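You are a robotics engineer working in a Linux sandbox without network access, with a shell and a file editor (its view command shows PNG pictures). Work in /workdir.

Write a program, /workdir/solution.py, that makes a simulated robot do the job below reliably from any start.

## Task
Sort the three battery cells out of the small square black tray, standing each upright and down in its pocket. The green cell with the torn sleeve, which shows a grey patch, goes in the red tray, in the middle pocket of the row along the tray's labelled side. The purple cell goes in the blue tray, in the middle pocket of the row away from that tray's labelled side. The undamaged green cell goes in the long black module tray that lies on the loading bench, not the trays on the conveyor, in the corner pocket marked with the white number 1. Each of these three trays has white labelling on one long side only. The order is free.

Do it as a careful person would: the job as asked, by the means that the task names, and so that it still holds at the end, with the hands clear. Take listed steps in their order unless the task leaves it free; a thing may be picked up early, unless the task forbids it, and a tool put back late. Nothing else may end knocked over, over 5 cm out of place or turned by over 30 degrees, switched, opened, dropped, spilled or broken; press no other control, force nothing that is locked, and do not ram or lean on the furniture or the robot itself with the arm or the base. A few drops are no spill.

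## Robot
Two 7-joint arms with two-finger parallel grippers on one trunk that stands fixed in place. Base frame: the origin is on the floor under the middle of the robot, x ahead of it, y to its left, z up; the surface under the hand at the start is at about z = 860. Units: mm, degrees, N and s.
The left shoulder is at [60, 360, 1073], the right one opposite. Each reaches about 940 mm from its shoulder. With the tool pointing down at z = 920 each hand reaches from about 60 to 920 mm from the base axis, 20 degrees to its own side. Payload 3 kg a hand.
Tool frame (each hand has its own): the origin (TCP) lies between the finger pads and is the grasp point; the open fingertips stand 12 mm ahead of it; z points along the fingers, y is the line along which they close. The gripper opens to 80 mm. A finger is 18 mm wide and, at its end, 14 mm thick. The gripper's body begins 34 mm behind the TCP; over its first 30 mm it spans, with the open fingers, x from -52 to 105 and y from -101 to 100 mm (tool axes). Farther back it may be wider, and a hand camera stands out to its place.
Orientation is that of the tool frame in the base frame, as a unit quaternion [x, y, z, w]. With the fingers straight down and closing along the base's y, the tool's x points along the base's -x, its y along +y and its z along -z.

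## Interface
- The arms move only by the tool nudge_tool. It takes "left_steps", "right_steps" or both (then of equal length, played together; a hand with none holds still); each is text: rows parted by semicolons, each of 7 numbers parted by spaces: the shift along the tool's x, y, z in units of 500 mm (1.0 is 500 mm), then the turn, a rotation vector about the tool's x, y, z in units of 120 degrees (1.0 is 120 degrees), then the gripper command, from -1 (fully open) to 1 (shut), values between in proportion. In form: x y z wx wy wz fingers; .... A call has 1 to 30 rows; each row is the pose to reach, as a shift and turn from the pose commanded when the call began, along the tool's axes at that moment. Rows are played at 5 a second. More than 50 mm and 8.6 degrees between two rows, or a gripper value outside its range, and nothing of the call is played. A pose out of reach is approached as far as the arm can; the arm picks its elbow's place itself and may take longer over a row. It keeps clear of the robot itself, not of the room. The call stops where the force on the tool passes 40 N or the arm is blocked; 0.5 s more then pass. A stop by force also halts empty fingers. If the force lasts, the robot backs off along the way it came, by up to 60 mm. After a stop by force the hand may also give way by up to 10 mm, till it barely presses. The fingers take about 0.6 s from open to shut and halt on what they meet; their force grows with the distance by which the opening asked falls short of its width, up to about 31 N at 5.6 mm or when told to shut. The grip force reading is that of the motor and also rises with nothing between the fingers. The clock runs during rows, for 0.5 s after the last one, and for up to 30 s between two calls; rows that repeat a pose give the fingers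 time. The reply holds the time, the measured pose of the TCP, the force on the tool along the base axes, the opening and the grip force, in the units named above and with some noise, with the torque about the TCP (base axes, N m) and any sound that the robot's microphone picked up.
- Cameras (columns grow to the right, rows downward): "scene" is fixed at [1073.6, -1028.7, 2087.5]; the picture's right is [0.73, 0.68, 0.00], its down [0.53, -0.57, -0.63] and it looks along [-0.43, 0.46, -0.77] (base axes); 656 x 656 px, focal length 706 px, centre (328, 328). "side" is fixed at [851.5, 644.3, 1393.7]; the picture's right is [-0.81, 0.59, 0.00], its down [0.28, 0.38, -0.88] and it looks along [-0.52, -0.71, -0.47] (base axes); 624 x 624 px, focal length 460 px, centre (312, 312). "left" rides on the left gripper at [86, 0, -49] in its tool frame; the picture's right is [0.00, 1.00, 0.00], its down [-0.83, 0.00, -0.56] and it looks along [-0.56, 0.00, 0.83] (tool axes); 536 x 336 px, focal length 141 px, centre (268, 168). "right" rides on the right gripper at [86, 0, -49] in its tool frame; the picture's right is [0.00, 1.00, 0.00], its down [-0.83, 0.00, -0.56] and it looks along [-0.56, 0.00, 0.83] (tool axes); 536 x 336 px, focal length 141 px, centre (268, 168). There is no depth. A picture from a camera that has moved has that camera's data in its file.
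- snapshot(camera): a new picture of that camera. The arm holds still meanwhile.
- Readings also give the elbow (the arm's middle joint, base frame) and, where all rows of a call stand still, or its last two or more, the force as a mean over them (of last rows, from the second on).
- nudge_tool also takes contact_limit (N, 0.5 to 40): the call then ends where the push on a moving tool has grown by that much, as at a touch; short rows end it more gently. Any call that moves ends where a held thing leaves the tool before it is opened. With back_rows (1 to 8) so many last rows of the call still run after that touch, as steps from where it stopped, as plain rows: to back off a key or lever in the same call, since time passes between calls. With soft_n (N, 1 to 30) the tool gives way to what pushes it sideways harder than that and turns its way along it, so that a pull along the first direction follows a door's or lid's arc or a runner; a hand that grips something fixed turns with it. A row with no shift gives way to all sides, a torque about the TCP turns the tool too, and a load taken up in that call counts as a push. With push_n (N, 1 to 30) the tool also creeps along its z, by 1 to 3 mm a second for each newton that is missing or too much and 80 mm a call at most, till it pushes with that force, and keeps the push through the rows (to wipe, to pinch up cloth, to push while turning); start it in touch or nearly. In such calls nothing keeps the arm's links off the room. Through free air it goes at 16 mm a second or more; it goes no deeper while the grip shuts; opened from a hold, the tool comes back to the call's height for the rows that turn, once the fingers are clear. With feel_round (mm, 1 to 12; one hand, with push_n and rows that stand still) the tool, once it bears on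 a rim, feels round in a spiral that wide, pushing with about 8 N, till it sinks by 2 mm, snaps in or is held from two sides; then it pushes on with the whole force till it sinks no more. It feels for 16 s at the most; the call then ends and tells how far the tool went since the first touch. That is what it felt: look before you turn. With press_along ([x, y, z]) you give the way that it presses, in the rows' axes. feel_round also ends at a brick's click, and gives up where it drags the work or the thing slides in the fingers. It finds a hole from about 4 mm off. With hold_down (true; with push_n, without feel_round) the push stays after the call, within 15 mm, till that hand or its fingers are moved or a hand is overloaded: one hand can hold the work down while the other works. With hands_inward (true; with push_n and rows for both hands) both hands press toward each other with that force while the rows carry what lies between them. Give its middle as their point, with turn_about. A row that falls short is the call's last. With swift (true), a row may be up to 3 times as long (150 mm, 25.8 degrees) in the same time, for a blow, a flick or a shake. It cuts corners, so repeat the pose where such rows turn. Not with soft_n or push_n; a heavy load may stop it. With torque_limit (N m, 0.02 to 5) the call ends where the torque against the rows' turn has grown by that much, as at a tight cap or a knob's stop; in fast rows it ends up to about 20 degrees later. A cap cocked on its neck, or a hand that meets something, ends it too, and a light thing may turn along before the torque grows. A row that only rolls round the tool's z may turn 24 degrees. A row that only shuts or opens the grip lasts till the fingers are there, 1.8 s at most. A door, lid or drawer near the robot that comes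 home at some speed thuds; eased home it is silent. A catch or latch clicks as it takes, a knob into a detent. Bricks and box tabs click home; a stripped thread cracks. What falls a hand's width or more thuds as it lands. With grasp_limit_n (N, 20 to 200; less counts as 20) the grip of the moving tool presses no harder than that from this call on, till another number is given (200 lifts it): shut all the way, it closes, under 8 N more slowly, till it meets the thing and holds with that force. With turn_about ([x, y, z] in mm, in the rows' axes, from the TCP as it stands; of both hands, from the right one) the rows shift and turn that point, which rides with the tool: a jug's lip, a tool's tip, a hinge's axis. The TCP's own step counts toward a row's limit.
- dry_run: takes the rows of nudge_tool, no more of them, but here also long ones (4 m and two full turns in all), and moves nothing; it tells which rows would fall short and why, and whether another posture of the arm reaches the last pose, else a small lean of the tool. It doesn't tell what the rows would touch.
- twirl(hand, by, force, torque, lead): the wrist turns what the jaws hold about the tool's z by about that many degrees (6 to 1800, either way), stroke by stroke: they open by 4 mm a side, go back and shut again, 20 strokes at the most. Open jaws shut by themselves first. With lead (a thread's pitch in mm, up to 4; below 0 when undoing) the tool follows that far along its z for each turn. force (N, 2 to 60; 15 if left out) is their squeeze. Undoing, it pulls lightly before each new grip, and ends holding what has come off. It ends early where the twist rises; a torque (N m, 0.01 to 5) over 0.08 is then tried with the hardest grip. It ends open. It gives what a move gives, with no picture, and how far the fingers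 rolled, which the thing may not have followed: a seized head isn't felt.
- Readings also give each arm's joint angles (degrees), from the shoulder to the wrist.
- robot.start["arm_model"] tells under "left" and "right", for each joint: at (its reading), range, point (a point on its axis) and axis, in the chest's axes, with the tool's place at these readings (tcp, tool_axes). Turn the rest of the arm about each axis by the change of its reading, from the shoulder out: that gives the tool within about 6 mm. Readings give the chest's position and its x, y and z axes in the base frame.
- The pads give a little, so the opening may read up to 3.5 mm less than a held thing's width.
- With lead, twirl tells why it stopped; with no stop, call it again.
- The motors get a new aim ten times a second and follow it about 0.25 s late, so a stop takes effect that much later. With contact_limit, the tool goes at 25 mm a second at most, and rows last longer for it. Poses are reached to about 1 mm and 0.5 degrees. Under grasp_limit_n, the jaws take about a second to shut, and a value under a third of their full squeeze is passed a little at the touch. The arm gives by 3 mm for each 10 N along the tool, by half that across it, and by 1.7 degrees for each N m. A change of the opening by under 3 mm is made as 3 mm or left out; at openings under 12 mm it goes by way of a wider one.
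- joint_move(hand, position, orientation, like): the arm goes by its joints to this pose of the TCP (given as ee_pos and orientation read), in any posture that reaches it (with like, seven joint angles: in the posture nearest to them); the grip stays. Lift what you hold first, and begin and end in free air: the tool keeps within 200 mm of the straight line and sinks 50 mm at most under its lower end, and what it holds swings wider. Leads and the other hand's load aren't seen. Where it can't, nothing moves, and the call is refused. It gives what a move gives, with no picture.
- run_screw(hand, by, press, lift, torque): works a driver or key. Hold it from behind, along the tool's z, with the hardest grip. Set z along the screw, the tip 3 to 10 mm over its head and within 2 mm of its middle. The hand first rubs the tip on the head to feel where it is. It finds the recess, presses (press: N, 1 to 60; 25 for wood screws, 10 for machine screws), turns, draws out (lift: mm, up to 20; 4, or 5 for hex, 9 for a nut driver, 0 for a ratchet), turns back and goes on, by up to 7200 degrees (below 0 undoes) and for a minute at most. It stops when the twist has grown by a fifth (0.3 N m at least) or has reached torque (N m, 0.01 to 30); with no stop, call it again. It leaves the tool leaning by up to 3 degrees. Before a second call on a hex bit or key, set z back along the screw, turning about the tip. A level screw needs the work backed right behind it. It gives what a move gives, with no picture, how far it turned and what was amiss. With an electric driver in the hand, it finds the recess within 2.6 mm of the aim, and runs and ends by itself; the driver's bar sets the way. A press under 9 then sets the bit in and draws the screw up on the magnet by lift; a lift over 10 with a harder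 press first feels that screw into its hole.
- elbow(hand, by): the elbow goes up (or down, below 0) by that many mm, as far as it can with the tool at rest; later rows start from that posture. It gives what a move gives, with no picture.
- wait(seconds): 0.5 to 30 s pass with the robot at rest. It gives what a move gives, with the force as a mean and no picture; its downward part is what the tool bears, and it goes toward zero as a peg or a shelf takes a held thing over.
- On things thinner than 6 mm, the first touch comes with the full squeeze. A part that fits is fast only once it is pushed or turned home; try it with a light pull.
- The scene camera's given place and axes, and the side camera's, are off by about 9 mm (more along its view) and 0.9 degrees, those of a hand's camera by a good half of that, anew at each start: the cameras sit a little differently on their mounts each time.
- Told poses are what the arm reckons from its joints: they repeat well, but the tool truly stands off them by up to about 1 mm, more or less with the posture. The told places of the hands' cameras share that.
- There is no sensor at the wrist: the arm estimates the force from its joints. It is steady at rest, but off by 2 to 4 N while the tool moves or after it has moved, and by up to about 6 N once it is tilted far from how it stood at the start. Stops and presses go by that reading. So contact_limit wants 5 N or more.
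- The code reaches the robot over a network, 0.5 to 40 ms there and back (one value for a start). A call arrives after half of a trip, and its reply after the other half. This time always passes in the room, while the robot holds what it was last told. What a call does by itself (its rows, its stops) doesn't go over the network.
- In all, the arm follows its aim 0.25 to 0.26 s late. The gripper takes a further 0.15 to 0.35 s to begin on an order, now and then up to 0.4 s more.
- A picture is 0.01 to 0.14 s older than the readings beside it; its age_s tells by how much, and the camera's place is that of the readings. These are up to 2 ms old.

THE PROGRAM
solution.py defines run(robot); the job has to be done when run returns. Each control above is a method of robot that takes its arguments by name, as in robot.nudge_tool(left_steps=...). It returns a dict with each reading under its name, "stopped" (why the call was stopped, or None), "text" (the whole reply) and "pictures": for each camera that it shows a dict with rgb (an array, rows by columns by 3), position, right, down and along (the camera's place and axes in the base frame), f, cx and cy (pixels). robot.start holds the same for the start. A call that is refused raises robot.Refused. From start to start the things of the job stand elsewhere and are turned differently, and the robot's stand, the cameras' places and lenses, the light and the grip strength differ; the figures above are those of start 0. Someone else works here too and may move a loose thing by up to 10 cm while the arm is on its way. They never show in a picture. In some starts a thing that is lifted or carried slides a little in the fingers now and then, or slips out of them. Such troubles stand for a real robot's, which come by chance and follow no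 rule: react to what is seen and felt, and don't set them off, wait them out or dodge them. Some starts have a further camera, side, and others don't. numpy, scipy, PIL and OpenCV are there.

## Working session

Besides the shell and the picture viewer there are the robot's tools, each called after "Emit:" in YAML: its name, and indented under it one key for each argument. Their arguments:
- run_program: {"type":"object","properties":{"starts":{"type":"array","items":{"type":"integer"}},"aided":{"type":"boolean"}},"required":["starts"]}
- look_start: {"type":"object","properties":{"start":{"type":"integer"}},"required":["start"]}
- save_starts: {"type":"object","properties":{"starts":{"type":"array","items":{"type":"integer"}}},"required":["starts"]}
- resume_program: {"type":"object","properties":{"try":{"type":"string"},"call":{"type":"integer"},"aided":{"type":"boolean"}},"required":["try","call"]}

Start 0 reads:
clock: 0.0
left_ee_pos: [533.8, 130.3, 1180.6]
left_orientation: [0.0, 1.0, 0.0, 0.0]
left_force: [0.0, 0.0, 0.0]
left_ft_torque: [0.0, 0.0, 0.0]
left_grip_width: 80.0
left_grip_force: 0.1
left_joint angles: [20.8, -6.6, 4.8, 110.0, 0.5, 76.6, 25.4]
left_elbow: [100.0, 336.9, 1396.0]
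right_ee_pos: [488.4, -296.5, 1181.5]
right_orientation: [0.0, 1.0, -0.001, 0.0]
right_force: [0.0, 0.0, 0.0]
right_ft_torque: [0.0, 0.0, 0.0]
right_grip_width: 80.0
right_grip_force: 0.0
right_joint angles: [2.9, -23.1, 4.7, 126.2, 1.8, 76.8, 6.8]
right_elbow: [10.9, -356.0, 1396.0]
chest position: [0.0, -0.1, 1072.9]
chest axes: [[1.0, 0.0, 0.0], [0.0, 1.0, 0.0], [0.0, 0.0, 1.0]]
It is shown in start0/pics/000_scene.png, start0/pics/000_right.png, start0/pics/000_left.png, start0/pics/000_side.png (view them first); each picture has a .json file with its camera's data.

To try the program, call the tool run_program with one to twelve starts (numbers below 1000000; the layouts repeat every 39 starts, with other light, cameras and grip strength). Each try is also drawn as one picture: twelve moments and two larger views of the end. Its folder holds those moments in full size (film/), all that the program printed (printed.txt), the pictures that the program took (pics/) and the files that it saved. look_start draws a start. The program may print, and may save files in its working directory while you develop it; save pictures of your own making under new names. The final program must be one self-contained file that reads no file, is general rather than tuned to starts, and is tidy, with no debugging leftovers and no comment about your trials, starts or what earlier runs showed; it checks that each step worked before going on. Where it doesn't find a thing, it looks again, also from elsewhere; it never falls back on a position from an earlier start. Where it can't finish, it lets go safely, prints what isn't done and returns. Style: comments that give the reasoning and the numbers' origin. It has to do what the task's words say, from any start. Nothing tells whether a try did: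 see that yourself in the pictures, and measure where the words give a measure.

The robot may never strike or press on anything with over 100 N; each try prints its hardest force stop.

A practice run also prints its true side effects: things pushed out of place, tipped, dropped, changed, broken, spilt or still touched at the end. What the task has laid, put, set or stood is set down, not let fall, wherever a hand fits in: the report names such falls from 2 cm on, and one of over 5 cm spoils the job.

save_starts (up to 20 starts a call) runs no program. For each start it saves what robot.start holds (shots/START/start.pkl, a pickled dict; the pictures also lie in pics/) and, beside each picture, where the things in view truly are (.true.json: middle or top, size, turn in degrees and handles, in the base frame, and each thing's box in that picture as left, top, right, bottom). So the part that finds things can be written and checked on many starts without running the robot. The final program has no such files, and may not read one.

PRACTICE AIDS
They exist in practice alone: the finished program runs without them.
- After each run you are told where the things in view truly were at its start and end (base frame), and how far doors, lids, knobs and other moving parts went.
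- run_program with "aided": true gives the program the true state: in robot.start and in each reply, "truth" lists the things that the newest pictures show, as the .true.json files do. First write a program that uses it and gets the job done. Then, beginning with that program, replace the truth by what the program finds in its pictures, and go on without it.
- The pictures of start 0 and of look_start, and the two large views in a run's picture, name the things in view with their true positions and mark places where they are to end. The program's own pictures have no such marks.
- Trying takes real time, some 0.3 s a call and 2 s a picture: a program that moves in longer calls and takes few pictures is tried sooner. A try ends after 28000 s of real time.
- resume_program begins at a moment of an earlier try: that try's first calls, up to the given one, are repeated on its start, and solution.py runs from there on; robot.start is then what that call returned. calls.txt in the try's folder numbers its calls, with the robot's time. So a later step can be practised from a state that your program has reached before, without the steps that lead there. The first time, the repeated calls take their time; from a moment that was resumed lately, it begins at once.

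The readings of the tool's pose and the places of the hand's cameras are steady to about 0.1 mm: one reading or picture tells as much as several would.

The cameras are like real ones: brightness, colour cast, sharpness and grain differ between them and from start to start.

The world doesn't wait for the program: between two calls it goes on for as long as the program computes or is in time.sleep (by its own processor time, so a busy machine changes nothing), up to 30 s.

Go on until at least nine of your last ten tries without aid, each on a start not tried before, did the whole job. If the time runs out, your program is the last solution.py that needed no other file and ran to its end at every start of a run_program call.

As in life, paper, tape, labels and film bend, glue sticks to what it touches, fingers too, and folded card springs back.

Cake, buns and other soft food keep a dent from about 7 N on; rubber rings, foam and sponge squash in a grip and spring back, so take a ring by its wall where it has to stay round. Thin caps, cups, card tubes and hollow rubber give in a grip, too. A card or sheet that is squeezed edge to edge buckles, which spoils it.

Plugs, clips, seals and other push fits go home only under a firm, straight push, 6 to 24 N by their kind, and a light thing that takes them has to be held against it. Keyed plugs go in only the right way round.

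```bash
cd /workdir; ls -laR . | head -50; for f in start0/pics/*.json; do echo $f; cat $f; echo; done; nproc; free -g; python3 -c "import cv2, scipy, numpy; print(cv2.__version__, scipy.__version__, numpy.__version__)"
```

```text
.:
total 16
drwxr-xr-x  4 agent agent 4096 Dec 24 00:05 .
drwxr-xr-x 22 root  root  4096 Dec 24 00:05 ..
drwxr-xr-x  2 agent agent 4096 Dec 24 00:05 pics
drwxr-xr-x  3 agent agent 4096 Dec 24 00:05 start0

./pics:
total 8
drwxr-xr-x 2 agent agent 4096 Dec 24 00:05 .
drwxr-xr-x 4 agent agent 4096 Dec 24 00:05 ..

./start0:
total 12
drwxr-xr-x 3 agent agent 4096 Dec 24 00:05 .
drwxr-xr-x 4 agent agent 4096 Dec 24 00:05 ..
drwxr-xr-x 2 agent agent 4096 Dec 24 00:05 pics

./start0/pics:
total 1796
drwxr-xr-x 2 agent agent   4096 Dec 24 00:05 .
drwxr-xr-x 3 agent agent   4096 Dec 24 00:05 ..
-rw-r--r-- 1 agent agent    193 Jan  1  1970 000_left.json
-rw-r--r-- 1 agent agent 263540 Jan  1  1970 000_left.png
-rw-r--r-- 1 agent agent    192 Jan  1  1970 000_right.json
-rw-r--r-- 1 agent agent 294249 Jan  1  1970 000_right.png
-rw-r--r-- 1 agent agent    196 Jan  1  1970 000_scene.json
-rw-r--r-- 1 agent agent 706421 Jan  1  1970 000_scene.png
-rw-r--r-- 1 agent agent    196 Jan  1  1970 000_side.json
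-rw-r--r-- 1 agent agent 541374 Jan  1  1970 000_side.png
start0/pics/000_left.json
{"position": [447.8, 129.8, 1229.6], "right": [0.0005, 1.0, -0.001], "down": [0.8267, 0.0002, 0.5627], "along": [0.5627, -0.0011, -0.8267], "f": 141.3, "cx": 268.0, "cy": 168.0, "age_s": 0.099}
start0/pics/000_right.json
{"position": [402.5, -297.0, 1229.8], "right": [-0.0008, 1.0, -0.003], "down": [0.8264, 0.0023, 0.563], "along": [0.563, -0.002, -0.8264], "f": 141.3, "cx": 268.0, "cy": 168.0, "age_s": 0.111}
start0/pics/000_scene.json
{"position": [1073.6, -1028.7, 2087.5], "right": [0.7317, 0.6816, 0.0], "down": [0.5273, -0.566, -0.6337], "along": [-0.432, 0.4637, -0.7736], "f": 705.5, "cx": 328.0, "cy": 328.0, "age_s": 0.089}
start0/pics/000_side.json
{"position": [851.5, 644.3, 1393.7], "right": [-0.8104, 0.5859, 0.0], "down": [0.2765, 0.3824, -0.8816], "along": [-0.5166, -0.7145, -0.4719], "f": 459.7, "cx": 312.0, "cy": 312.0, "age_s": 0.109}
2
               total        used        free      shared  buff/cache   available
Mem:               3           0           3           0           0           3
Swap:              0           0           0
4.12.0 1.16.1 2.3.5
```

View /workdir/start0/pics/000_scene.png

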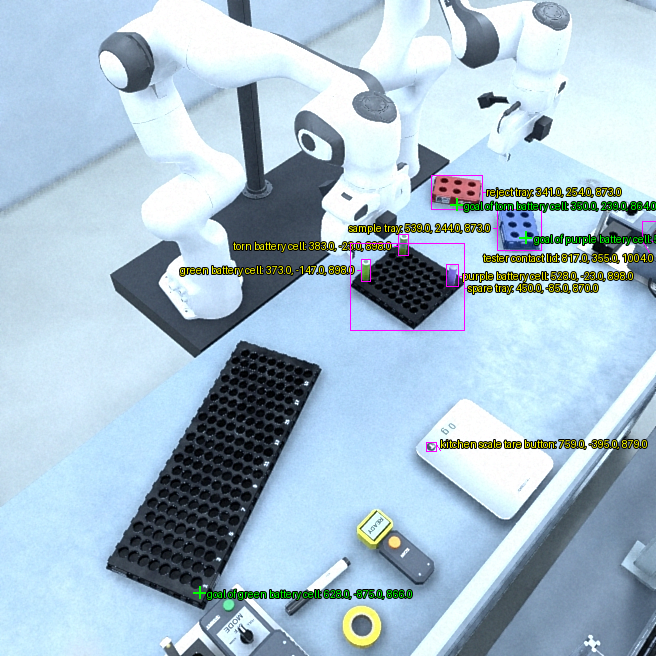

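View /workdir/start0/pics/000_right.png

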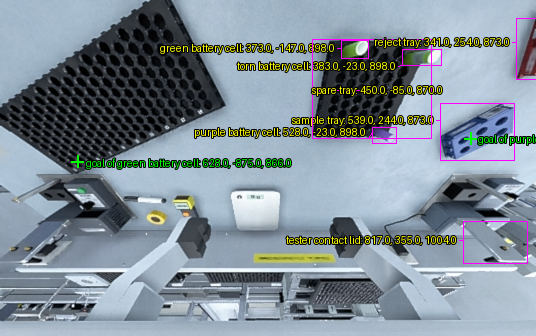

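View /workdir/start0/pics/000_left.png

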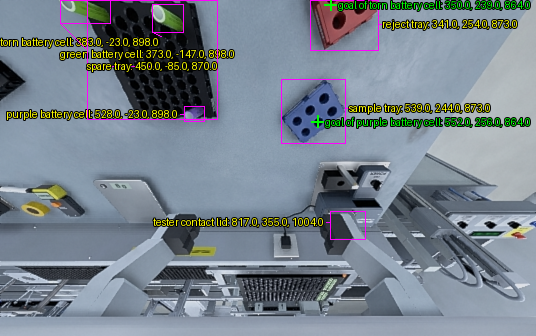

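View /workdir/start0/pics/000_side.png

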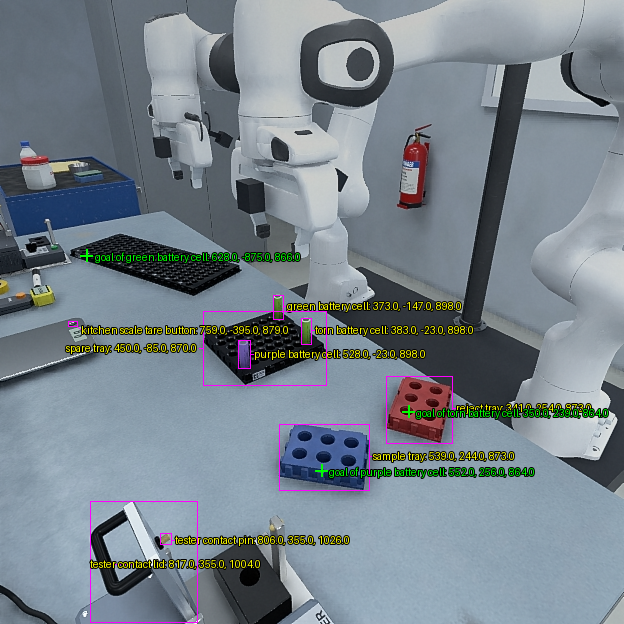

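Emit:
save_starts:
  starts: [0,1,2,3,4,5,6,7,8,9,10,11,12,13,14,15,16,17,18,19]

```text
shots/0: start.pkl, pics/000_scene.true.json, pics/000_right.true.json, pics/000_left.true.json, pics/000_side.true.json
shots/1: start.pkl, pics/000_scene.true.json, pics/000_right.true.json, pics/000_left.true.json, pics/000_side.true.json
shots/2: start.pkl, pics/000_scene.true.json, pics/000_right.true.json, pics/000_left.true.json, pics/000_side.true.json
shots/3: start.pkl, pics/000_scene.true.json, pics/000_right.true.json, pics/000_left.true.json, pics/000_side.true.json
shots/4: start.pkl, pics/000_scene.true.json, pics/000_right.true.json, pics/000_left.true.json, pics/000_side.true.json
shots/5: start.pkl, pics/000_scene.true.json, pics/000_right.true.json, pics/000_left.true.json, pics/000_side.true.json
shots/6: start.pkl, pics/000_scene.true.json, pics/000_right.true.json, pics/000_left.true.json, pics/000_side.true.json
shots/7: start.pkl, pics/000_scene.true.json, pics/000_right.true.json, pics/000_left.true.json, pics/000_side.true.json
shots/8: start.pkl, pics/000_scene.true.json, pics/000_right.true.json, pics/000_left.true.json, pics/000_side.true.json
shots/9: start.pkl, pics/000_scene.true.json, pics/000_right.true.json, pics/000_left.true.json, pics/000_side.true.json
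shots/10: start.pkl, pics/000_scene.true.json, pics/000_right.true.json, pics/000_left.true.json, pics/000_side.true.json
shots/11: start.pkl, pics/000_scene.true.json, pics/000_right.true.json, pics/000_left.true.json, pics/000_side.true.json
shots/12: start.pkl, pics/000_scene.true.json, pics/000_right.true.json, pics/000_left.true.json, pics/000_side.true.json
shots/13: start.pkl, pics/000_scene.true.json, pics/000_right.true.json, pics/000_left.true.json, pics/000_side.true.json
shots/14: start.pkl, pics/000_scene.true.json, pics/000_right.true.json, pics/000_left.true.json, pics/000_side.true.json
shots/15: start.pkl, pics/000_scene.true.json, pics/000_right.true.json, pics/000_left.true.json, pics/000_side.true.json
shots/16: start.pkl, pics/000_scene.true.json, pics/000_right.true.json, pics/000_left.true.json, pics/000_side.true.json
shots/17: start.pkl, pics/000_scene.true.json, pics/000_right.true.json, pics/000_left.true.json, pics/000_side.true.json
shots/18: start.pkl, pics/000_scene.true.json, pics/000_right.true.json, pics/000_left.true.json, pics/000_side.true.json
shots/19: start.pkl, pics/000_scene.true.json, pics/000_right.true.json, pics/000_left.true.json, pics/000_side.true.json
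```

```bash
cd /workdir; ls shots/0 shots/0/pics; cat shots/0/pics/000_scene.true.json; echo; cat shots/0/pics/000_side.true.json; python3 -c "
import pickle
d=pickle.load(open('shots/0/start.pkl','rb'))
for k,v in d.items():
    if k!='pictures': print(k, repr(v))
for k,v in d['pictures'].items(): print(k,{a:(b if a!='rgb' else b.shape) for a,b in v.items()})
"
```

```text
shots/0:
pics
start.pkl

shots/0/pics:
000_left.json
000_left.png
000_left.true.json
000_right.json
000_right.png
000_right.true.json
000_scene.json
000_scene.png
000_scene.true.json
000_side.json
000_side.png
000_side.true.json
{"time_s": 0.0, "things": [{"name": "torn battery cell", "centre": [383.0, -23.0, 898.0], "size": [18.0, 18.0, 65.0], "yaw": -179.0, "tilt": 0, "foot_top_z": [866.0, 931.0], "box": [398, 234, 408, 255]}, {"name": "reject tray middle front pocket", "top": [350.0, 239.0, 864.0], "size": [20.0, 20.0], "yaw": -59.0}, {"name": "purple battery cell", "centre": [528.0, -23.0, 898.0], "size": [18.0, 18.0, 65.0], "yaw": 178.0, "tilt": 0, "foot_top_z": [866.0, 931.0], "box": [446, 264, 458, 286]}, {"name": "sample tray middle back pocket", "top": [552.0, 256.0, 864.0], "size": [20.0, 20.0], "yaw": -138.0}, {"name": "green battery cell", "centre": [373.0, -147.0, 898.0], "size": [18.0, 18.0, 65.0], "yaw": 180.0, "tilt": 0, "foot_top_z": [866.0, 931.0], "box": [361, 259, 370, 281]}, {"name": "module tray front left corner pocket", "top": [628.0, -875.0, 866.0], "size": [19.0, 19.0], "yaw": 21.0}, {"name": "sample tray", "centre": [539.0, 244.0, 873.0], "size": [88.0, 124.0, 26.0], "yaw": -138.0, "tilt": 0, "foot_top_z": [860.0, 886.0], "box": [497, 209, 541, 250]}, {"name": "spare tray", "centre": [450.0, -85.0, 870.0], "size": [192.0, 188.0, 20.0], "yaw": 180.0, "tilt": 0, "foot_top_z":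 [860.0, 880.0], "box": [350, 243, 464, 330]}, {"name": "reject tray", "centre": [341.0, 254.0, 873.0], "size": [88.0, 124.0, 26.0], "yaw": -59.0, "tilt": 0, "foot_top_z": [860.0, 886.0], "box": [431, 175, 482, 209]}, {"name": "tester contact pin", "centre": [806.0, 355.0, 1026.0], "moves": "slides", "axis": [0.98, 0.0, -0.17], "now": -0.0, "shut_open": [0.0, 4.0]}, {"name": "tester contact lid", "centre": [817.0, 355.0, 1004.0], "handles": [[853.0, 355.0, 1038.0]], "moves": "turns", "axis": [0.0, 1.0, 0.0], "pivot": [804.0, 355.0, 951.0], "now": 100.0, "shut_open": [0.0, 100.0], "box": [642, 221, 656, 241]}, {"name": "kitchen scale tare button", "centre": [759.0, -395.0, 879.0], "handles": [[759.0, -395.0, 881.0]], "moves": "slides", "axis": [0.0, 0.0, -1.0], "now": -0.0, "shut_open": [0.0, 2.0], "box": [426, 442, 436, 451]}]}
{"time_s": 0.0, "things": [{"name": "torn battery cell", "centre": [383.0, -23.0, 898.0], "size": [18.0, 18.0, 65.0], "yaw": -179.0, "tilt": 0, "foot_top_z": [866.0, 931.0], "box": [301, 318, 311, 344]}, {"name": "reject tray middle front pocket", "top": [350.0, 239.0, 864.0], "size": [20.0, 20.0], "yaw": -59.0}, {"name": "purple battery cell", "centre": [528.0, -23.0, 898.0], "size": [18.0, 18.0, 65.0], "yaw": 178.0, "tilt": 0, "foot_top_z": [866.0, 931.0], "box": [238, 340, 250, 368]}, {"name": "sample tray middle back pocket", "top": [552.0, 256.0, 864.0], "size": [20.0, 20.0], "yaw": -138.0}, {"name": "green battery cell", "centre": [373.0, -147.0, 898.0], "size": [18.0, 18.0, 65.0], "yaw": 180.0, "tilt": 0, "foot_top_z": [866.0, 931.0], "box": [273, 295, 283, 319]}, {"name": "module tray front left corner pocket", "top": [628.0, -875.0, 866.0], "size": [19.0, 19.0], "yaw": 21.0}, {"name": "sample tray", "centre": [539.0, 244.0, 873.0], "size":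 [88.0, 124.0, 26.0], "yaw": -138.0, "tilt": 0, "foot_top_z": [860.0, 886.0], "box": [279, 424, 369, 490]}, {"name": "spare tray", "centre": [450.0, -85.0, 870.0], "size": [192.0, 188.0, 20.0], "yaw": 180.0, "tilt": 0, "foot_top_z": [860.0, 880.0], "box": [203, 311, 326, 385]}, {"name": "reject tray", "centre": [341.0, 254.0, 873.0], "size": [88.0, 124.0, 26.0], "yaw": -59.0, "tilt": 0, "foot_top_z": [860.0, 886.0], "box": [386, 376, 452, 443]}, {"name": "tester contact pin", "centre": [806.0, 355.0, 1026.0], "moves": "slides", "axis": [0.98, 0.0, -0.17], "now": -0.0, "shut_open": [0.0, 4.0], "box": [160, 533, 171, 544]}, {"name": "tester contact lid", "centre": [817.0, 355.0, 1004.0], "handles": [[853.0, 355.0, 1038.0]], "moves": "turns", "axis": [0.0, 1.0, 0.0], "pivot": [804.0, 355.0, 951.0], "now": 100.0, "shut_open": [0.0, 100.0], "box": [90, 501, 197, 622]}, {"name": "kitchen scale tare button", "centre": [759.0, -395.0, 879.0], "handles": [[759.0, -395.0, 881.0]], "moves": "slides", "axis": [0.0, 0.0, -1.0], "now": -0.0, "shut_open": [0.0, 2.0], "box": [68, 321, 77, 326]}]}stopped None
text 'clock: 0.0\nleft_ee_pos: [533.8, 130.3, 1180.6]\nleft_orientation: [0.0, 1.0, 0.0, 0.0]\nleft_force: [0.0, 0.0, 0.0]\nleft_ft_torque: [0.0, 0.0, 0.0]\nleft_grip_width: 80.0\nleft_grip_force: 0.1\nleft_joint angles: [20.8, -6.6, 4.8, 110.0, 0.5, 76.6, 25.4]\nleft_elbow: [100.0, 336.9, 1396.0]\nright_ee_pos: [488.4, -296.5, 1181.5]\nright_orientation: [0.0, 1.0, -0.001, 0.0]\nright_force: [0.0, 0.0, 0.0]\nright_ft_torque: [0.0, 0.0, 0.0]\nright_grip_width: 80.0\nright_grip_force: 0.0\nright_joint angles: [2.9, -23.1, 4.7, 126.2, 1.8, 76.8, 6.8]\nright_elbow: [10.9, -356.0, 1396.0]\nchest position: [0.0, -0.1, 1072.9]\nchest axes: [[1.0, 0.0, 0.0], [0.0, 1.0, 0.0], [0.0, 0.0, 1.0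]]'
clock 0.0
left_ee_pos [533.8, 130.3, 1180.6]
left_orientation [0.0, 1.0, 0.0, 0.0]
left_force [0.0, 0.0, 0.0]
left_ft_torque [0.0, 0.0, 0.0]
left_grip_width 80.0
left_grip_force 0.1
left_joint angles [20.8, -6.6, 4.8, 110.0, 0.5, 76.6, 25.4]
left_elbow [100.0, 336.9, 1396.0]
right_ee_pos [488.4, -296.5, 1181.5]
right_orientation [0.0, 1.0, -0.001, 0.0]
right_force [0.0, 0.0, 0.0]
right_ft_torque [0.0, 0.0, 0.0]
right_grip_width 80.0
right_grip_force 0.0
right_joint angles [2.9, -23.1, 4.7, 126.2, 1.8, 76.8, 6.8]
right_elbow [10.9, -356.0, 1396.0]
chest position [0.0, -0.1, 1072.9]
chest axes [[1.0, 0.0, 0.0], [0.0, 1.0, 0.0], [0.0, 0.0, 1.0]]
arm_model {'left': {'at': [20.8, -6.58, 4.81, 109.96, 0.54, 76.6, 25.41], 'range': [[-164.0, 164.0], [-99.0, 99.0], [-164.0, 164.0], [6.0, 174.0], [-164.0, 164.0], [-33.0, 179.0], [-209.0, 119.0]], 'point': [[60.0, 360.0, 0.0], [60.0, 360.0, 0.0], [26.2, 372.9, 313.9], [100.1, 337.4, 323.3], [454.3, 167.9, 314.6], [454.3, 167.9, 314.6], [533.7, 130.1, 207.5]], 'axis': [[0.0, 0.0, -1.0], [0.3551, 0.9348, 0.0], [0.1071, -0.0407, -0.9934], [0.4318, 0.9019, 0.0096], [-0.8784, 0.418, 0.2318], [0.4298, 0.9029, 0.0004], [-0.0001, -0.0004, 1.0]], 'slides': [False, False, False, False, False, False, False], 'tcp': [533.7, 130.2, 107.5], 'tool_axes': [[-1.0, 0.0007, -0.0001], [0.0008, 1.0, 0.0004], [0.0001, 0.0004, -1.0]]}, 'right': {'at': [2.87, -23.12, 4.72, 126.25, 1.8, 76.79, 6.77], 'range': [[-164.0, 164.0], [-99.0, 99.0], [-164.0, 164.0], [6.0, 174.0], [-164.0, 164.0], [-33.0, 179.0], [-209.0, 119.0]], 'point': [[60.0, -360.0, 0.0], [60.0, -360.0, 0.0], [-63.9, -366.2, 290.6], [11.3, -355.6, 322.9], [400.9, -306.6, 315.5], [400.9, -306.6, 315.5], [488.3, -296.3, 208.6]], 'axis': [[0.0, 0.0, 1.0], [-0.05, 0.9987, 0.0], [-0.3921, -0.0196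, 0.9197], [-0.1255, 0.9916, -0.0323], [0.9668, 0.1149, -0.2282], [-0.1184, 0.993, -0.0017], [0.0005, -0.0016, -1.0]], 'slides': [False, False, False, False, False, False, False], 'tcp': [488.4, -296.5, 108.6], 'tool_axes': [[-1.0, -0.0005, -0.0005], [-0.0005, 1.0, -0.0016], [0.0005, -0.0016, -1.0]]}}
scene {'position': array([ 1073.6, -1028.7,  2087.5]), 'right': array([0.7317, 0.6816, 0.    ]), 'down': array([ 0.5273, -0.566 , -0.6337]), 'along': array([-0.432 ,  0.4637, -0.7736]), 'f': 705.5, 'cx': 328.0, 'cy': 328.0, 'age_s': 0.089, 'rgb': (656, 656, 3)}
right {'position': array([ 402.5, -297. , 1229.8]), 'right': array([-8.e-04,  1.e+00, -3.e-03]), 'down': array([0.8264, 0.0023, 0.563 ]), 'along': array([ 0.563 , -0.002 , -0.8264]), 'f': 141.3, 'cx': 268.0, 'cy': 168.0, 'age_s': 0.111, 'rgb': (336, 536, 3)}
left {'position': array([ 447.8,  129.8, 1229.6]), 'right': array([ 5.e-04,  1.e+00, -1.e-03]), 'down': array([8.267e-01, 2.000e-04, 5.627e-01]), 'along': array([ 0.5627, -0.0011, -0.8267]), 'f': 141.3, 'cx': 268.0, 'cy': 168.0, 'age_s': 0.099, 'rgb': (336, 536, 3)}
side {'position': array([ 851.5,  644.3, 1393.7]), 'right': array([-0.8104,  0.5859,  0.    ]), 'down': array([ 0.2765,  0.3824, -0.8816]), 'along': array([-0.5166, -0.7145, -0.4719]), 'f': 459.7, 'cx': 312.0, 'cy': 312.0, 'age_s': 0.109, 'rgb': (624, 624, 3)}
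```

Emit:
save_starts:
  starts: [20,21,22,23,24,25,26,27,28,29,30,31,32,33,34,35,36,37,38,39]

```text
shots/20: start.pkl, pics/000_scene.true.json, pics/000_right.true.json, pics/000_left.true.json, pics/000_side.true.json
shots/21: start.pkl, pics/000_scene.true.json, pics/000_right.true.json, pics/000_left.true.json, pics/000_side.true.json
shots/22: start.pkl, pics/000_scene.true.json, pics/000_right.true.json, pics/000_left.true.json, pics/000_side.true.json
shots/23: start.pkl, pics/000_scene.true.json, pics/000_right.true.json, pics/000_left.true.json, pics/000_side.true.json
shots/24: start.pkl, pics/000_scene.true.json, pics/000_right.true.json, pics/000_left.true.json, pics/000_side.true.json
shots/25: start.pkl, pics/000_scene.true.json, pics/000_right.true.json, pics/000_left.true.json, pics/000_side.true.json
shots/26: start.pkl, pics/000_scene.true.json, pics/000_right.true.json, pics/000_left.true.json, pics/000_side.true.json
shots/27: start.pkl, pics/000_scene.true.json, pics/000_right.true.json, pics/000_left.true.json, pics/000_side.true.json
shots/28: start.pkl, pics/000_scene.true.json, pics/000_right.true.json, pics/000_left.true.json, pics/000_side.true.json
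shots/29: start.pkl, pics/000_scene.true.json, pics/000_right.true.json, pics/000_left.true.json, pics/000_side.true.json
shots/30: start.pkl, pics/000_scene.true.json, pics/000_right.true.json, pics/000_left.true.json, pics/000_side.true.json
shots/31: start.pkl, pics/000_scene.true.json, pics/000_right.true.json, pics/000_left.true.json, pics/000_side.true.json
shots/32: start.pkl, pics/000_scene.true.json, pics/000_right.true.json, pics/000_left.true.json, pics/000_side.true.json
shots/33: start.pkl, pics/000_scene.true.json, pics/000_right.true.json, pics/000_left.true.json, pics/000_side.true.json
shots/34: start.pkl, pics/000_scene.true.json, pics/000_right.true.json, pics/000_left.true.json, pics/000_side.true.json
shots/35: start.pkl, pics/000_scene.true.json, pics/000_right.true.json, pics/000_left.true.json, pics/000_side.true.json
shots/36: start.pkl, pics/000_scene.true.json, pics/000_right.true.json, pics/000_left.true.json, pics/000_side.true.json
shots/37: start.pkl, pics/000_scene.true.json, pics/000_right.true.json, pics/000_left.true.json, pics/000_side.true.json
shots/38: start.pkl, pics/000_scene.true.json, pics/000_right.true.json, pics/000_left.true.json, pics/000_side.true.json
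shots/39: start.pkl, pics/000_scene.true.json, pics/000_right.true.json, pics/000_left.true.json, pics/000_side.true.json
```

```bash
cd /workdir; mkdir -p dev; cat > dev/tab.py <<'E'
import pickle, json, glob, os, numpy as np
for s in range(40):
    d=pickle.load(open(f'shots/{s}/start.pkl','rb'))
    T={}
    for f in glob.glob(f'shots/{s}/pics/*.true.json'):
        for t in json.load(open(f))['things']: T[t['name']]=t
    print(s, list(d['pictures']), d['left_ee_pos'], d['right_ee_pos'], d['chest position'], d['pictures']['scene']['position'], d['pictures']['scene']['f'], d['pictures']['left']['f'], d['pictures']['left']['rgb'].shape)
    for n,t in T.items():
        if 'moves' in t: continue
        print('    ',n,t.get('centre',t.get('top')),t.get('yaw'),t.get('size') if s<3 else '', end=';')
    print()
E
python3 dev/tab.py | sed 's/battery cell//g; s/\.0\b//g; s/  */ /g'
```

```text
0 ['scene', 'right', 'left', 'side'] [533.8, 130.3, 1180.6] [488.4, -296.5, 1181.5] [0, -0.1, 1072.9] [ 1073.6 -1028.7 2087.5] 705.5 141.3 (336, 536, 3)
 torn [383, -23, 898] -179 [18, 18, 65]; reject tray middle front pocket [350, 239, 864] -59 [20, 20]; purple [528, -23, 898] 178 [18, 18, 65]; sample tray middle back pocket [552, 256, 864] -138 [20, 20]; green [373, -147, 898] 180 [18, 18, 65]; module tray front left corner pocket [628, -875, 866] 21 [19, 19]; sample tray [539, 244, 873] -138 [88, 124, 26]; spare tray [450, -85, 870] 180 [192, 188, 20]; reject tray [341, 254, 873] -59 [88, 124, 26];
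1 ['scene', 'right', 'left', 'side'] [600.1, 225.5, 1167.4] [486.4, -196.2, 1171.8] [-0, 0, 1072.9] [1223.8 182. 1608. ] 443.8 141.3 (336, 536, 3)
 torn [384, 59, 898] -179 [18, 18, 65]; reject tray middle front pocket [360, 248, 864] -71 [20, 20]; purple [528, 58, 898] 178 [18, 18, 65]; sample tray middle back pocket [578, 382, 864] 82 [20, 20]; green [373, -65, 898] 180 [18, 18, 65]; module tray front left corner pocket [412, -791, 866] -16 [19, 19]; sample tray [580, 400, 873] 82 [88, 124, 26]; spare tray [450, -3, 870] 180 [192, 188, 20]; reject tray [354, 265, 873] -71 [88, 124, 26]; cell tester plug [967, 200, 955] -90 [36, 40, 43]; cell tester cord [919, 241, 875] None None;
2 ['scene', 'right', 'left', 'side'] [447.6, 287.2, 1152.6] [574.4, -141.4, 1155.1] [-0, 0, 1073] [1068.6 -161.3 1594.7] 623.2 141.3 (336, 536, 3)
 torn [417, 162, 898] -179 [18, 18, 65]; reject tray middle front pocket [452, 306, 864] -121 [20, 20]; purple [561, 161, 898] 178 [18, 18, 65]; sample tray middle back pocket [747, 231, 864] -147 [20, 20]; green [406, 38, 898] 180 [18, 18, 65]; module tray front left corner pocket [455, -183, 866] 174 [19, 19]; reject tray [461, 322, 873] -121 [88, 124, 26]; spare tray [483, 100, 870] 180 [192, 188, 20]; kitchen scale [845, -190, 869] -90 [170, 220, 18]; sample tray [732, 221, 873] -147 [88, 124, 26]; module tray [496, -423, 870] 174 [192, 534, 20];
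3 ['scene', 'right', 'left', 'side'] [456.5, 315.7, 1109.3] [596.6, -223.5, 1122.9] [-0.1, -0.1, 1073] [1260.1 -56.2 1550.5] 442.6 141.3 (336, 536, 3)
 torn [334, 104, 898] -179 ; reject tray middle front pocket [352, 316, 864] 93 ; purple [478, 103, 898] 178 ; sample tray middle back pocket [524, 437, 864] 145 ; green [323, -20, 898] 180 ; module tray front left corner pocket [363, -614, 866] -16 ; reject tray [353, 298, 873] 93 ; sample tray [509, 448, 873] 145 ; kitchen scale [795, -340, 869] -90 ; spare tray [400, 42, 870] 180 ; module tray [362, -370, 870] -16 ; code reader [787, -468, 876] 180 ;
4 ['scene', 'right', 'left', 'side'] [425.7, 327.2, 1126.1] [483.9, -33.1, 1192.4] [-0.1, -0.1, 1073.2] [ 903.2 479.7 1637.9] 705.8 141.3 (336, 536, 3)
 torn [353, 162, 898] -179 ; reject tray middle front pocket [504, 424, 864] -111 ; purple [497, 161, 898] 178 ; sample tray middle back pocket [662, 213, 864] 81 ; green [342, 38, 898] 180 ; module tray front left corner pocket [385, -165, 866] -162 ; reject tray [510, 441, 873] -111 ; spare tray [419, 100, 870] 180 ; sample tray [665, 231, 873] 81 ;
5 ['scene', 'right', 'left', 'side'] [407.2, 55.7, 1111.6] [536.6, -398, 1118.6] [0.2, -0.2, 1073.1] [1312.3 401. 1901.9] 588.5 141.3 (336, 536, 3)
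 torn [385, -38, 898] -179 ; reject tray middle front pocket [405, 266, 864] 62 ; purple [530, -38, 898] 178 ; sample tray middle back pocket [544, 95, 864] -14 ; green [375, -162, 898] 180 ; module tray front left corner pocket [489, -941, 866] -23 ; sample tray [561, 91, 873] -14 ; spare tray [452, -100, 870] 180 ; reject tray [397, 250, 873] 62 ; module tray [517, -699, 870] -23 ; kitchen scale [895, -390, 869] -90 ; code reader [840, -610, 876] -180 ;
6 ['scene', 'right', 'left', 'side'] [525.3, 255.5, 1196.3] [584.2, -127.6, 1200.3] [-0, 0.2, 1072.9] [ 322.7 668.5 1488. ] 606.4 141.3 (336, 536, 3)
 torn [321, 62, 898] -179 ; reject tray middle front pocket [289, 230, 864] 180 ; purple [465, 61, 898] 178 ; sample tray middle back pocket [391, 209, 864] 0 ; green [310, -62, 898] 180 ; module tray front left corner pocket [418, -240, 866] 164 ; sample tray [409, 209, 873] 0 ; reject tray [307, 230, 873] 180 ; spare tray [387, 0, 870] 180 ;
7 ['scene', 'right', 'left', 'side'] [458.1, 445.9, 1141.2] [485.6, 0.1, 1176.4] [-0, 0.1, 1073.1] [ 726.6 584.4 1911.7] 532.9 141.3 (336, 536, 3)
 torn [434, 300, 898] -179 ; reject tray middle front pocket [390, 599, 864] 51 ; purple [578, 299, 898] 178 ; sample tray middle back pocket [669, 438, 864] -136 ; green [423, 176, 898] 180 ; module tray front left corner pocket [570, -576, 866] 4 ; reject tray [378, 585, 873] 51 ; sample tray [656, 426, 873] -136 ; spare tray [500, 238, 870] 180 ;
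8 ['scene', 'right', 'left', 'side'] [487.6, 302.7, 1170.8] [616.6, -247.4, 1167.8] [-0.2, -0, 1073] [ 205. 802.4 1531.5] 763.4 141.3 (336, 536, 3)
 torn [384, 43, 898] -179 ; reject tray middle front pocket [406, 435, 864] 77 ; purple [528, 42, 898] 178 ; sample tray middle back pocket [380, 233, 864] 167 ; green [373, -81, 898] 180 ; module tray front left corner pocket [386, -419, 866] -180 ; sample tray [362, 237, 873] 167 ; reject tray [402, 418, 873] 77 ; kitchen scale [845, -390, 869] -90 ; spare tray [450, -19, 870] 180 ;
9 ['scene', 'right', 'left', 'side'] [535.3, 177, 1217] [423.9, -315.5, 1168.4] [-0.1, 0.1, 1073.1] [ 930.8 285.5 1781.2] 502.6 141.3 (336, 536, 3)
 torn [411, -38, 898] -179 ; reject tray middle front pocket [399, 207, 864] 109 ; purple [556, -38, 898] 178 ; sample tray middle back pocket [628, 291, 864] 143 ; green [401, -162, 898] 180 ; module tray front left corner pocket [485, -733, 866] -14 ; module tray [478, -489, 870] -14 ; reject tray [405, 190, 873] 109 ; spare tray [478, -100, 870] 180 ; sample tray [614, 302, 873] 143 ;
10 ['scene', 'right', 'left', 'side'] [481.8, 194.3, 1204.8] [505.2, -163.6, 1146.6] [-0, 0.2, 1072.7] [1058.6 454. 1640.7] 481.6 141.3 (336, 536, 3)
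 torn [436, 112, 898] -179 ; reject tray middle front pocket [527, 416, 864] -168 ; purple [580, 111, 898] 178 ; sample tray middle back pocket [755, 213, 864] -89 ; green [425, -12, 898] 180 ; module tray front left corner pocket [623, -587, 866] 7 ; module tray [528, -362, 870] 7 ; spare tray [502, 50, 870] 180 ; reject tray [544, 420, 873] -168 ; sample tray [755, 195, 873] -89 ; kitchen scale [845, -240, 869] -90 ;
11 ['scene', 'right', 'left', 'side'] [555.5, 132.6, 1164] [605.4, -299.7, 1184] [-0.2, 0, 1073] [1334.4 -482.7 1659.1] 455.3 141.3 (336, 536, 3)
 torn [402, 12, 898] -179 ; reject tray middle front pocket [490, 420, 864] 104 ; purple [546, 11, 898] 178 ; sample tray middle back pocket [767, 86, 864] -116 ; green [391, -112, 898] 180 ; module tray front left corner pocket [353, -801, 866] -4 ; spare tray [468, -50, 870] 180 ; sample tray [759, 70, 873] -116 ; kitchen scale [795, -340, 869] -90 ; reject tray [494, 403, 873] 104 ; cell tester plug [917, 200, 955] -90 ; cell tester cord [869, 241, 875] None ;
12 ['scene', 'right', 'left', 'side'] [521.4, 369.1, 1194.2] [540.3, -155, 1154.6] [0, -0, 1073.1] [1161.3 523.4 1899.6] 868.1 141.3 (336, 536, 3)
 torn [383, 78, 898] -179 ; reject tray middle front pocket [359, 211, 864] 10 ; purple [528, 78, 898] 178 ; sample tray middle back pocket [604, 419, 864] 100 ; green [373, -46, 898] 180 ; module tray front left corner pocket [323, -193, 866] -155 ; sample tray [601, 437, 873] 100 ; spare tray [450, 16, 870] 180 ; module tray [481, -379, 870] -155 ; reject tray [341, 208, 873] 10 ;
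13 ['scene', 'right', 'left', 'side'] [541.4, 249.9, 1165.1] [561.1, -244.2, 1167.4] [0.2, 0.1, 1072.9] [ 821. 270.5 1884.8] 422.5 141.3 (336, 536, 3)
 torn [334, 62, 898] -179 ; reject tray middle front pocket [325, 426, 864] 145 ; purple [478, 61, 898] 178 ; sample tray middle back pocket [566, 356, 864] 161 ; green [323, -62, 898] 180 ; module tray front left corner pocket [501, -684, 866] -7 ; sample tray [549, 362, 873] 161 ; module tray [465, -443, 870] -7 ; reject tray [340, 416, 873] 145 ; kitchen scale [845, -290, 869] -90 ; spare tray [400, 0, 870] 180 ;
14 ['scene', 'right', 'left', 'side'] [559.2, 264.1, 1152.8] [625.5, -234.3, 1157.4] [-0.2, -0.1, 1073.1] [1110.4 418.4 1644.9] 649.2 141.3 (336, 536, 3)
 torn [647, -38, 898] -179 ; reject tray middle front pocket [522, 59, 864] 20 ; purple [791, -39, 898] 178 ; sample tray middle back pocket [770, 390, 864] -93 ; green [636, -162, 898] 180 ; module tray front left corner pocket [539, -327, 866] -171 ; spare tray [714, -100, 870] 180 ; reject tray [505, 53, 873] 20 ; sample tray [769, 372, 873] -93 ; module tray [642, -548, 870] -171 ;
15 ['scene', 'right', 'left', 'side'] [508.1, 297.3, 1126] [639.1, -116.8, 1206.4] [0, 0.1, 1072.9] [1023.6 663.4 1991.2] 852 141.3 (336, 536, 3)
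 torn [434, 89, 898] -179 ; reject tray middle front pocket [436, 341, 864] 57 ; purple [578, 88, 898] 178 ; sample tray middle back pocket [815, 217, 864] -161 ; green [423, -35, 898] 180 ; module tray front left corner pocket [438, -227, 866] -168 ; reject tray [426, 326, 873] 57 ; spare tray [500, 27, 870] 180 ; sample tray [798, 212, 873] -161 ;
16 ['scene', 'right', 'left', 'side'] [518.6, 390.5, 1198.5] [474.6, -101.5, 1190.8] [0.1, -0, 1072.9] [ 987. 359.7 1668.3] 742.4 141.3 (336, 536, 3)
 torn [347, 162, 898] -179 ; reject tray middle front pocket [540, 430, 864] -67 ; purple [491, 161, 898] 178 ; sample tray middle back pocket [639, 117, 864] 79 ; green [336, 38, 898] 180 ; module tray front left corner pocket [308, -287, 866] -157 ; reject tray [533, 447, 873] -67 ; spare tray [413, 100, 870] 180 ; sample tray [642, 135, 873] 79 ;
17 ['scene', 'right', 'left', 'side'] [504.2, 244.5, 1125.5] [624.3, -230.5, 1118.3] [0.2, 0.1, 1073.2] [1135.6 466.4 1522.5] 549 141.3 (336, 536, 3)
 torn [519, 62, 898] -179 ; reject tray middle front pocket [493, 352, 864] 48 ; purple [663, 61, 898] 178 ; sample tray middle back pocket [806, 65, 864] -89 ; green [508, -62, 898] 180 ; module tray front left corner pocket [673, -387, 866] 139 ; reject tray [481, 339, 873] 48 ; spare tray [585, 0, 870] 180 ; kitchen scale [945, -290, 869] -90 ; sample tray [806, 47, 873] -89 ;
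18 ['scene', 'right', 'left', 'side'] [582.2, 195.7, 1153] [594.4, -361.4, 1158.2] [-0.2, 0, 1073] [1507.5 764.3 2293.6] 851.6 141.3 (336, 536, 3)
 torn [433, 12, 898] -179 ; reject tray middle front pocket [382, 413, 864] 113 ; purple [578, 11, 898] 178 ; sample tray middle back pocket [755, 78, 864] 20 ; green [423, -112, 898] 180 ; module tray front left corner pocket [444, -772, 866] -18 ; sample tray [772, 84, 873] 20 ; module tray [454, -528, 870] -18 ; spare tray [500, -50, 870] 180 ; reject tray [389, 397, 873] 113 ; kitchen scale [895, -290, 869] -90 ;
19 ['scene', 'right', 'left', 'side'] [462.9, 371.1, 1150] [517, -69.9, 1121] [0.2, 0, 1073] [1334.1 650.6 1657. ] 901.2 141.3 (336, 536, 3)
 torn [426, 112, 898] -179 ; reject tray middle front pocket [446, 248, 864] 161 ; purple [571, 112, 898] 178 ; sample tray middle back pocket [732, 278, 864] 33 ; green [416, -12, 898] 180 ; module tray front left corner pocket [258, -207, 866] -167 ; spare tray [493, 50, 870] 180 ; reject tray [463, 242, 873] 161 ; sample tray [747, 288, 873] 33 ; kitchen scale [845, -240, 869] -90 ;
20 ['scene', 'right', 'left', 'side'] [433.6, 372.6, 1208.3] [634.2, -91.8, 1158.5] [0, 0.1, 1073.2] [ 856.1 518.1 1674.7] 650.4 141.3 (336, 536, 3)
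 torn [434, 69, 898] -179 ; reject tray middle front pocket [420, 269, 864] -64 ; purple [578, 68, 898] 178 ; sample tray middle back pocket [535, 464, 864] 19 ; green [423, -55, 898] 180 ; module tray front left corner pocket [373, -161, 866] 174 ; spare tray [500, 7, 870] 180 ; reject tray [412, 285, 873] -64 ; sample tray [552, 470, 873] 19 ; kitchen scale [895, -240, 869] -90 ;
21 ['scene', 'right', 'left', 'side'] [438.4, 350.8, 1167.4] [511.9, -96.2, 1161.7] [-0, -0.1, 1072.9] [ 212.1 818.4 1463.1] 656.8 141.3 (336, 536, 3)
 torn [246, 112, 898] -179 ; reject tray middle front pocket [312, 429, 864] -32 ; purple [391, 112, 898] 178 ; sample tray middle back pocket [344, 237, 864] 79 ; green [236, -12, 898] 180 ; module tray front left corner pocket [361, -297, 866] -176 ; sample tray [348, 255, 873] 79 ; reject tray [297, 439, 873] -32 ; spare tray [313, 50, 870] 180 ; kitchen scale [795, -240, 869] -90 ;
22 ['scene', 'right', 'left', 'side'] [472, 449.7, 1175.5] [602.4, -68.9, 1185.6] [-0, -0.1, 1073] [ 37.4 734.1 1447.4] 619.3 141.3 (336, 536, 3)
 torn [333, 150, 898] -179 ; reject tray middle front pocket [388, 348, 864] 9 ; purple [478, 150, 898] 178 ; sample tray middle back pocket [634, 125, 864] 109 ; green [323, 26, 898] 180 ; module tray front left corner pocket [473, -90, 866] -180 ; reject tray [370, 345, 873] 9 ; sample tray [628, 142, 873] 109 ; kitchen scale [795, -240, 869] -90 ; spare tray [400, 88, 870] 180 ; module tray [541, -324, 870] -180 ;
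23 ['scene', 'right', 'left', 'side'] [573.3, 223.6, 1191] [507.6, -226.5, 1145.6] [0.1, 0.1, 1073] [1159.1 206.1 1678.4] 453.3 141.3 (336, 536, 3)
 torn [429, 62, 898] -179 ; reject tray middle front pocket [546, 379, 864] 10 ; purple [573, 61, 898] 178 ; sample tray middle back pocket [726, 94, 864] -3 ; green [418, -62, 898] 180 ; module tray front left corner pocket [595, -639, 866] 3 ; module tray [517, -408, 870] 3 ; reject tray [528, 376, 873] 10 ; spare tray [495, 0, 870] 180 ; sample tray [744, 93, 873] -3 ; kitchen scale [845, -290, 869] -90 ;
24 ['scene', 'right', 'left', 'side'] [467.6, 220, 1132.2] [570.9, -229.1, 1128.8] [-0.1, -0.2, 1073] [1206. 358.6 1494.6] 657.5 141.3 (336, 536, 3)
 torn [583, 50, 898] -179 ; reject tray middle front pocket [546, 377, 864] 26 ; purple [728, 50, 898] 178 ; sample tray middle back pocket [553, 186, 864] 125 ; green [573, -74, 898] 180 ; module tray front left corner pocket [519, -396, 866] 177 ; sample tray [543, 201, 873] 125 ; reject tray [530, 369, 873] 26 ; spare tray [650, -12, 870] 180 ;
25 ['scene', 'right', 'left', 'side'] [581.3, 236.4, 1198.9] [583, -283.7, 1122.9] [0, 0, 1073.1] [ 454.7 674.7 1520.8] 649.6 141.3 (336, 536, 3)
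 torn [383, 44, 898] -179 ; reject tray middle front pocket [337, 259, 864] 132 ; purple [528, 44, 898] 178 ; sample tray middle back pocket [572, 180, 864] 155 ; green [373, -80, 898] 180 ; module tray front left corner pocket [256, -352, 866] -153 ; sample tray [556, 187, 873] 155 ; kitchen scale [845, -340, 869] -90 ; module tray [423, -530, 870] -153 ; spare tray [450, -18, 870] 180 ; reject tray [349, 246, 873] 132 ; code reader [838, -528, 876] -180 ;
26 ['scene', 'right', 'left', 'side'] [568, 395.9, 1171.1] [614.6, -59.4, 1200.2] [0.1, -0.2, 1072.9] [ 281.8 993.9 2062.6] 703.6 141.3 (336, 536, 3)
 torn [384, 136, 898] -179 ; reject tray middle front pocket [310, 512, 864] 165 ; purple [528, 135, 898] 178 ; sample tray middle back pocket [529, 552, 864] -70 ; green [373, 12, 898] 180 ; module tray front left corner pocket [468, -594, 866] 0 ; sample tray [535, 535, 873] -70 ; spare tray [450, 74, 870] 180 ; reject tray [327, 508, 873] 165 ; kitchen scale [845, -240, 869] -90 ;
27 ['scene', 'right', 'left', 'side'] [527.7, 377.8, 1151.8] [630.5, -106.8, 1209.7] [-0, -0, 1072.9] [1065.9 402.6 1739.6] 401.8 141.3 (336, 536, 3)
 torn [364, 112, 898] -179 ; reject tray middle front pocket [321, 538, 864] 74 ; purple [508, 111, 898] 178 ; sample tray middle back pocket [497, 503, 864] -72 ; green [353, -12, 898] 180 ; module tray front left corner pocket [621, -659, 866] 34 ; sample tray [502, 486, 873] -72 ; reject tray [316, 521, 873] 74 ; kitchen scale [795, -240, 869] -90 ; spare tray [430, 50, 870] 180 ; cell tester plug [917, 300, 955] -90 ; cell tester cord [869, 341, 875] None ;
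28 ['scene', 'right', 'left', 'side'] [641.8, 161.1, 1119.2] [414.6, -311.9, 1181.7] [0.1, -0.1, 1072.9] [1965.6 97.2 2017.6] 758 141.3 (336, 536, 3)
 torn [369, -38, 898] -179 ; reject tray middle front pocket [373, 326, 864] -121 ; purple [514, -38, 898] 178 ; sample tray middle back pocket [671, 21, 864] 30 ; green [359, -162, 898] 180 ; module tray front left corner pocket [583, -824, 866] 15 ; sample tray [687, 30, 873] 30 ; cell tester plug [917, 150, 955] -90 ; cell tester cord [869, 192, 875] None ; spare tray [436, -100, 870] 180 ; reject tray [382, 341, 873] -121 ; module tray [457, -615, 870] 15 ;
29 ['scene', 'right', 'left', 'side'] [450.2, 420.8, 1136.8] [333.6, 39.1, 1171] [-0, 0.1, 1073] [ 854.8 -339.5 1981.8] 851.8 141.3 (336, 536, 3)
 torn [318, 162, 898] -179 ; reject tray middle front pocket [330, 477, 864] -32 ; purple [463, 162, 898] 178 ; sample tray middle back pocket [466, 368, 864] -3 ; green [308, 38, 898] 180 ; module tray front left corner pocket [403, -118, 866] 162 ; sample tray [484, 367, 873] -3 ; reject tray [315, 486, 873] -32 ; spare tray [385, 100, 870] 180 ;
30 ['scene', 'right', 'left', 'side'] [548.3, 166.8, 1159] [501.9, -189.3, 1209.7] [-0.1, 0.1, 1072.9] [1013.2 -188.9 1875.3] 412.9 141.3 (336, 536, 3)
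 torn [334, 71, 898] -179 ; reject tray middle front pocket [381, 318, 864] -25 ; purple [478, 70, 898] 178 ; sample tray middle back pocket [579, 292, 864] -15 ; green [323, -53, 898] 180 ; module tray front left corner pocket [417, -815, 866] -8 ; sample tray [596, 288, 873] -15 ; spare tray [400, 9, 870] 180 ; reject tray [365, 326, 873] -25 ; cell tester plug [917, 300, 955] -90 ;
31 ['scene', 'right', 'left', 'side'] [596, 283.6, 1217.5] [513.8, -207.7, 1111.4] [0.1, -0.1, 1073.2] [1405.9 578.6 1821.4] 672.7 141.3 (336, 536, 3)
 torn [383, 119, 898] -179 ; reject tray middle front pocket [368, 448, 864] 124 ; purple [528, 119, 898] 178 ; sample tray middle back pocket [655, 325, 864] 68 ; green [373, -5, 898] 180 ; module tray front left corner pocket [380, -781, 866] -22 ; sample tray [662, 342, 873] 68 ; spare tray [450, 57, 870] 180 ; kitchen scale [845, -190, 869] -90 ; module tray [406, -538, 870] -22 ; reject tray [378, 433, 873] 124 ;
32 ['scene', 'right', 'left', 'side'] [645, 178.9, 1168.6] [531.4, -358.4, 1196.8] [-0.1, 0.3, 1072.9] [ 108.2 -1157.6 1555.9] 583.3 141.3 (336, 536, 3)
 torn [333, 32, 898] -179 ; reject tray middle front pocket [461, 183, 864] 107 ; purple [478, 32, 898] 178 ; sample tray middle back pocket [551, 313, 864] 89 ; green [323, -92, 898] 180 ; module tray front left corner pocket [551, -823, 866] -5 ; cell tester plug [917, 250, 955] -90 ; sample tray [551, 331, 873] 89 ; reject tray [466, 166, 873] 107 ; cell tester cord [869, 292, 875] None ; module tray [505, -583, 870] -5 ; kitchen scale [795, -290, 869] -90 ;
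33 ['scene', 'right', 'left', 'side'] [449.3, 282.9, 1123.6] [599.1, -186.4, 1191.3] [0.1, 0.1, 1073] [1188.3 122. 1684.2] 397.1 141.3 (336, 536, 3)
 torn [334, 125, 898] -179 ; reject tray middle front pocket [490, 293, 864] 127 ; purple [478, 124, 898] 178 ; sample tray middle back pocket [432, 469, 864] -16 ; green [323, 1, 898] 180 ; module tray front left corner pocket [547, -715, 866] 26 ; reject tray [501, 279, 873] 127 ; sample tray [449, 464, 873] -16 ; spare tray [400, 63, 870] 180 ; kitchen scale [795, -290, 869] -90 ; code reader [787, -447, 876] 180 ;
34 ['scene', 'right', 'left', 'side'] [418, 472.8, 1157.1] [476.4, 92.4, 1216.2] [0.1, -0.2, 1072.9] [1021.3 186.6 1647.4] 552 141.3 (336, 536, 3)
 torn [334, 253, 898] -179 ; reject tray middle front pocket [380, 519, 864] -14 ; purple [478, 252, 898] 178 ; sample tray middle back pocket [534, 560, 864] -35 ; green [323, 129, 898] 180 ; module tray front left corner pocket [372, -51, 866] 180 ; reject tray [362, 523, 873] -14 ; sample tray [548, 550, 873] -35 ; spare tray [400, 191, 870] 180 ;
35 ['scene', 'right', 'left', 'side'] [371.5, 398.7, 1147.9] [484.7, -18.1, 1154.4] [0, 0.2, 1073] [ 687.4 835.9 1745.4] 544.1 141.3 (336, 536, 3)
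 torn [433, 275, 898] -179 ; reject tray middle front pocket [647, 460, 864] -13 ; purple [578, 275, 898] 178 ; sample tray middle back pocket [470, 636, 864] 98 ; green [423, 151, 898] 180 ; module tray front left corner pocket [564, -638, 866] -18 ; spare tray [500, 213, 870] 180 ; reject tray [629, 464, 873] -13 ; sample tray [467, 654, 873] 98 ;
36 ['scene', 'right', 'left', 'side'] [499.4, 389.3, 1167.1] [550.5, -110.8, 1182.9] [0, -0, 1072.9] [1411.2 -435.1 2064.4] 570.8 141.3 (336, 536, 3)
 torn [434, 226, 898] -179 ; reject tray middle front pocket [485, 432, 864] 8 ; purple [578, 225, 898] 178 ; sample tray middle back pocket [753, 362, 864] -164 ; green [423, 102, 898] 180 ; module tray front left corner pocket [653, -693, 866] -4 ; reject tray [467, 430, 873] 8 ; spare tray [500, 164, 870] 180 ; sample tray [736, 357, 873] -164 ;
37 ['scene', 'right', 'left', 'side'] [458, 242.9, 1160.5] [624.4, -244.1, 1118.4] [0.1, 0.1, 1072.9] [1100.7 465.7 2084.8] 725.5 141.3 (336, 536, 3)
 torn [368, 62, 898] -179 ; reject tray middle front pocket [437, 220, 864] 21 ; purple [512, 61, 898] 178 ; sample tray middle back pocket [608, 389, 864] -118 ; green [357, -62, 898] 180 ; module tray front left corner pocket [543, -650, 866] 5 ; reject tray [420, 214, 873] 21 ; sample tray [599, 373, 873] -118 ; module tray [455, -422, 870] 5 ; kitchen scale [895, -290, 869] -90 ; spare tray [434, 0, 870] 180 ; code reader [821, -510, 876] 180 ;
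38 ['scene', 'right', 'left', 'side'] [344.1, 389.9, 1202.3] [535.7, 26.3, 1202] [0, -0, 1073] [ 890.3 1027.8 1807.8] 827.9 141.3 (336, 536, 3)
 torn [345, 162, 898] -179 ; reject tray middle front pocket [336, 528, 864] 23 ; purple [490, 162, 898] 178 ; sample tray middle back pocket [569, 531, 864] 177 ; green [335, 38, 898] 180 ; module tray front left corner pocket [351, -220, 866] -170 ; reject tray [319, 521, 873] 23 ; spare tray [412, 100, 870] 180 ; sample tray [551, 532, 873] 177 ;
39 ['scene', 'right', 'left', 'side'] [629.4, 160.1, 1154.8] [470.7, -324.7, 1187.2] [-0, -0, 1073.1] [1276.5 -85.8 1650.3] 442.2 141.3 (336, 536, 3)
 torn [383, -23, 898] -179 ; reject tray middle front pocket [350, 239, 864] -59 ; purple [528, -23, 898] 178 ; sample tray middle back pocket [552, 256, 864] -138 ; green [373, -147, 898] 180 ; module tray front left corner pocket [628, -875, 866] 21 ; sample tray [539, 244, 873] -138 ; cell tester plug [967, 200, 955] -90 ; spare tray [450, -85, 870] 180 ; cell tester cord [919, 242, 875] None ; reject tray [341, 254, 873] -59 ;
```

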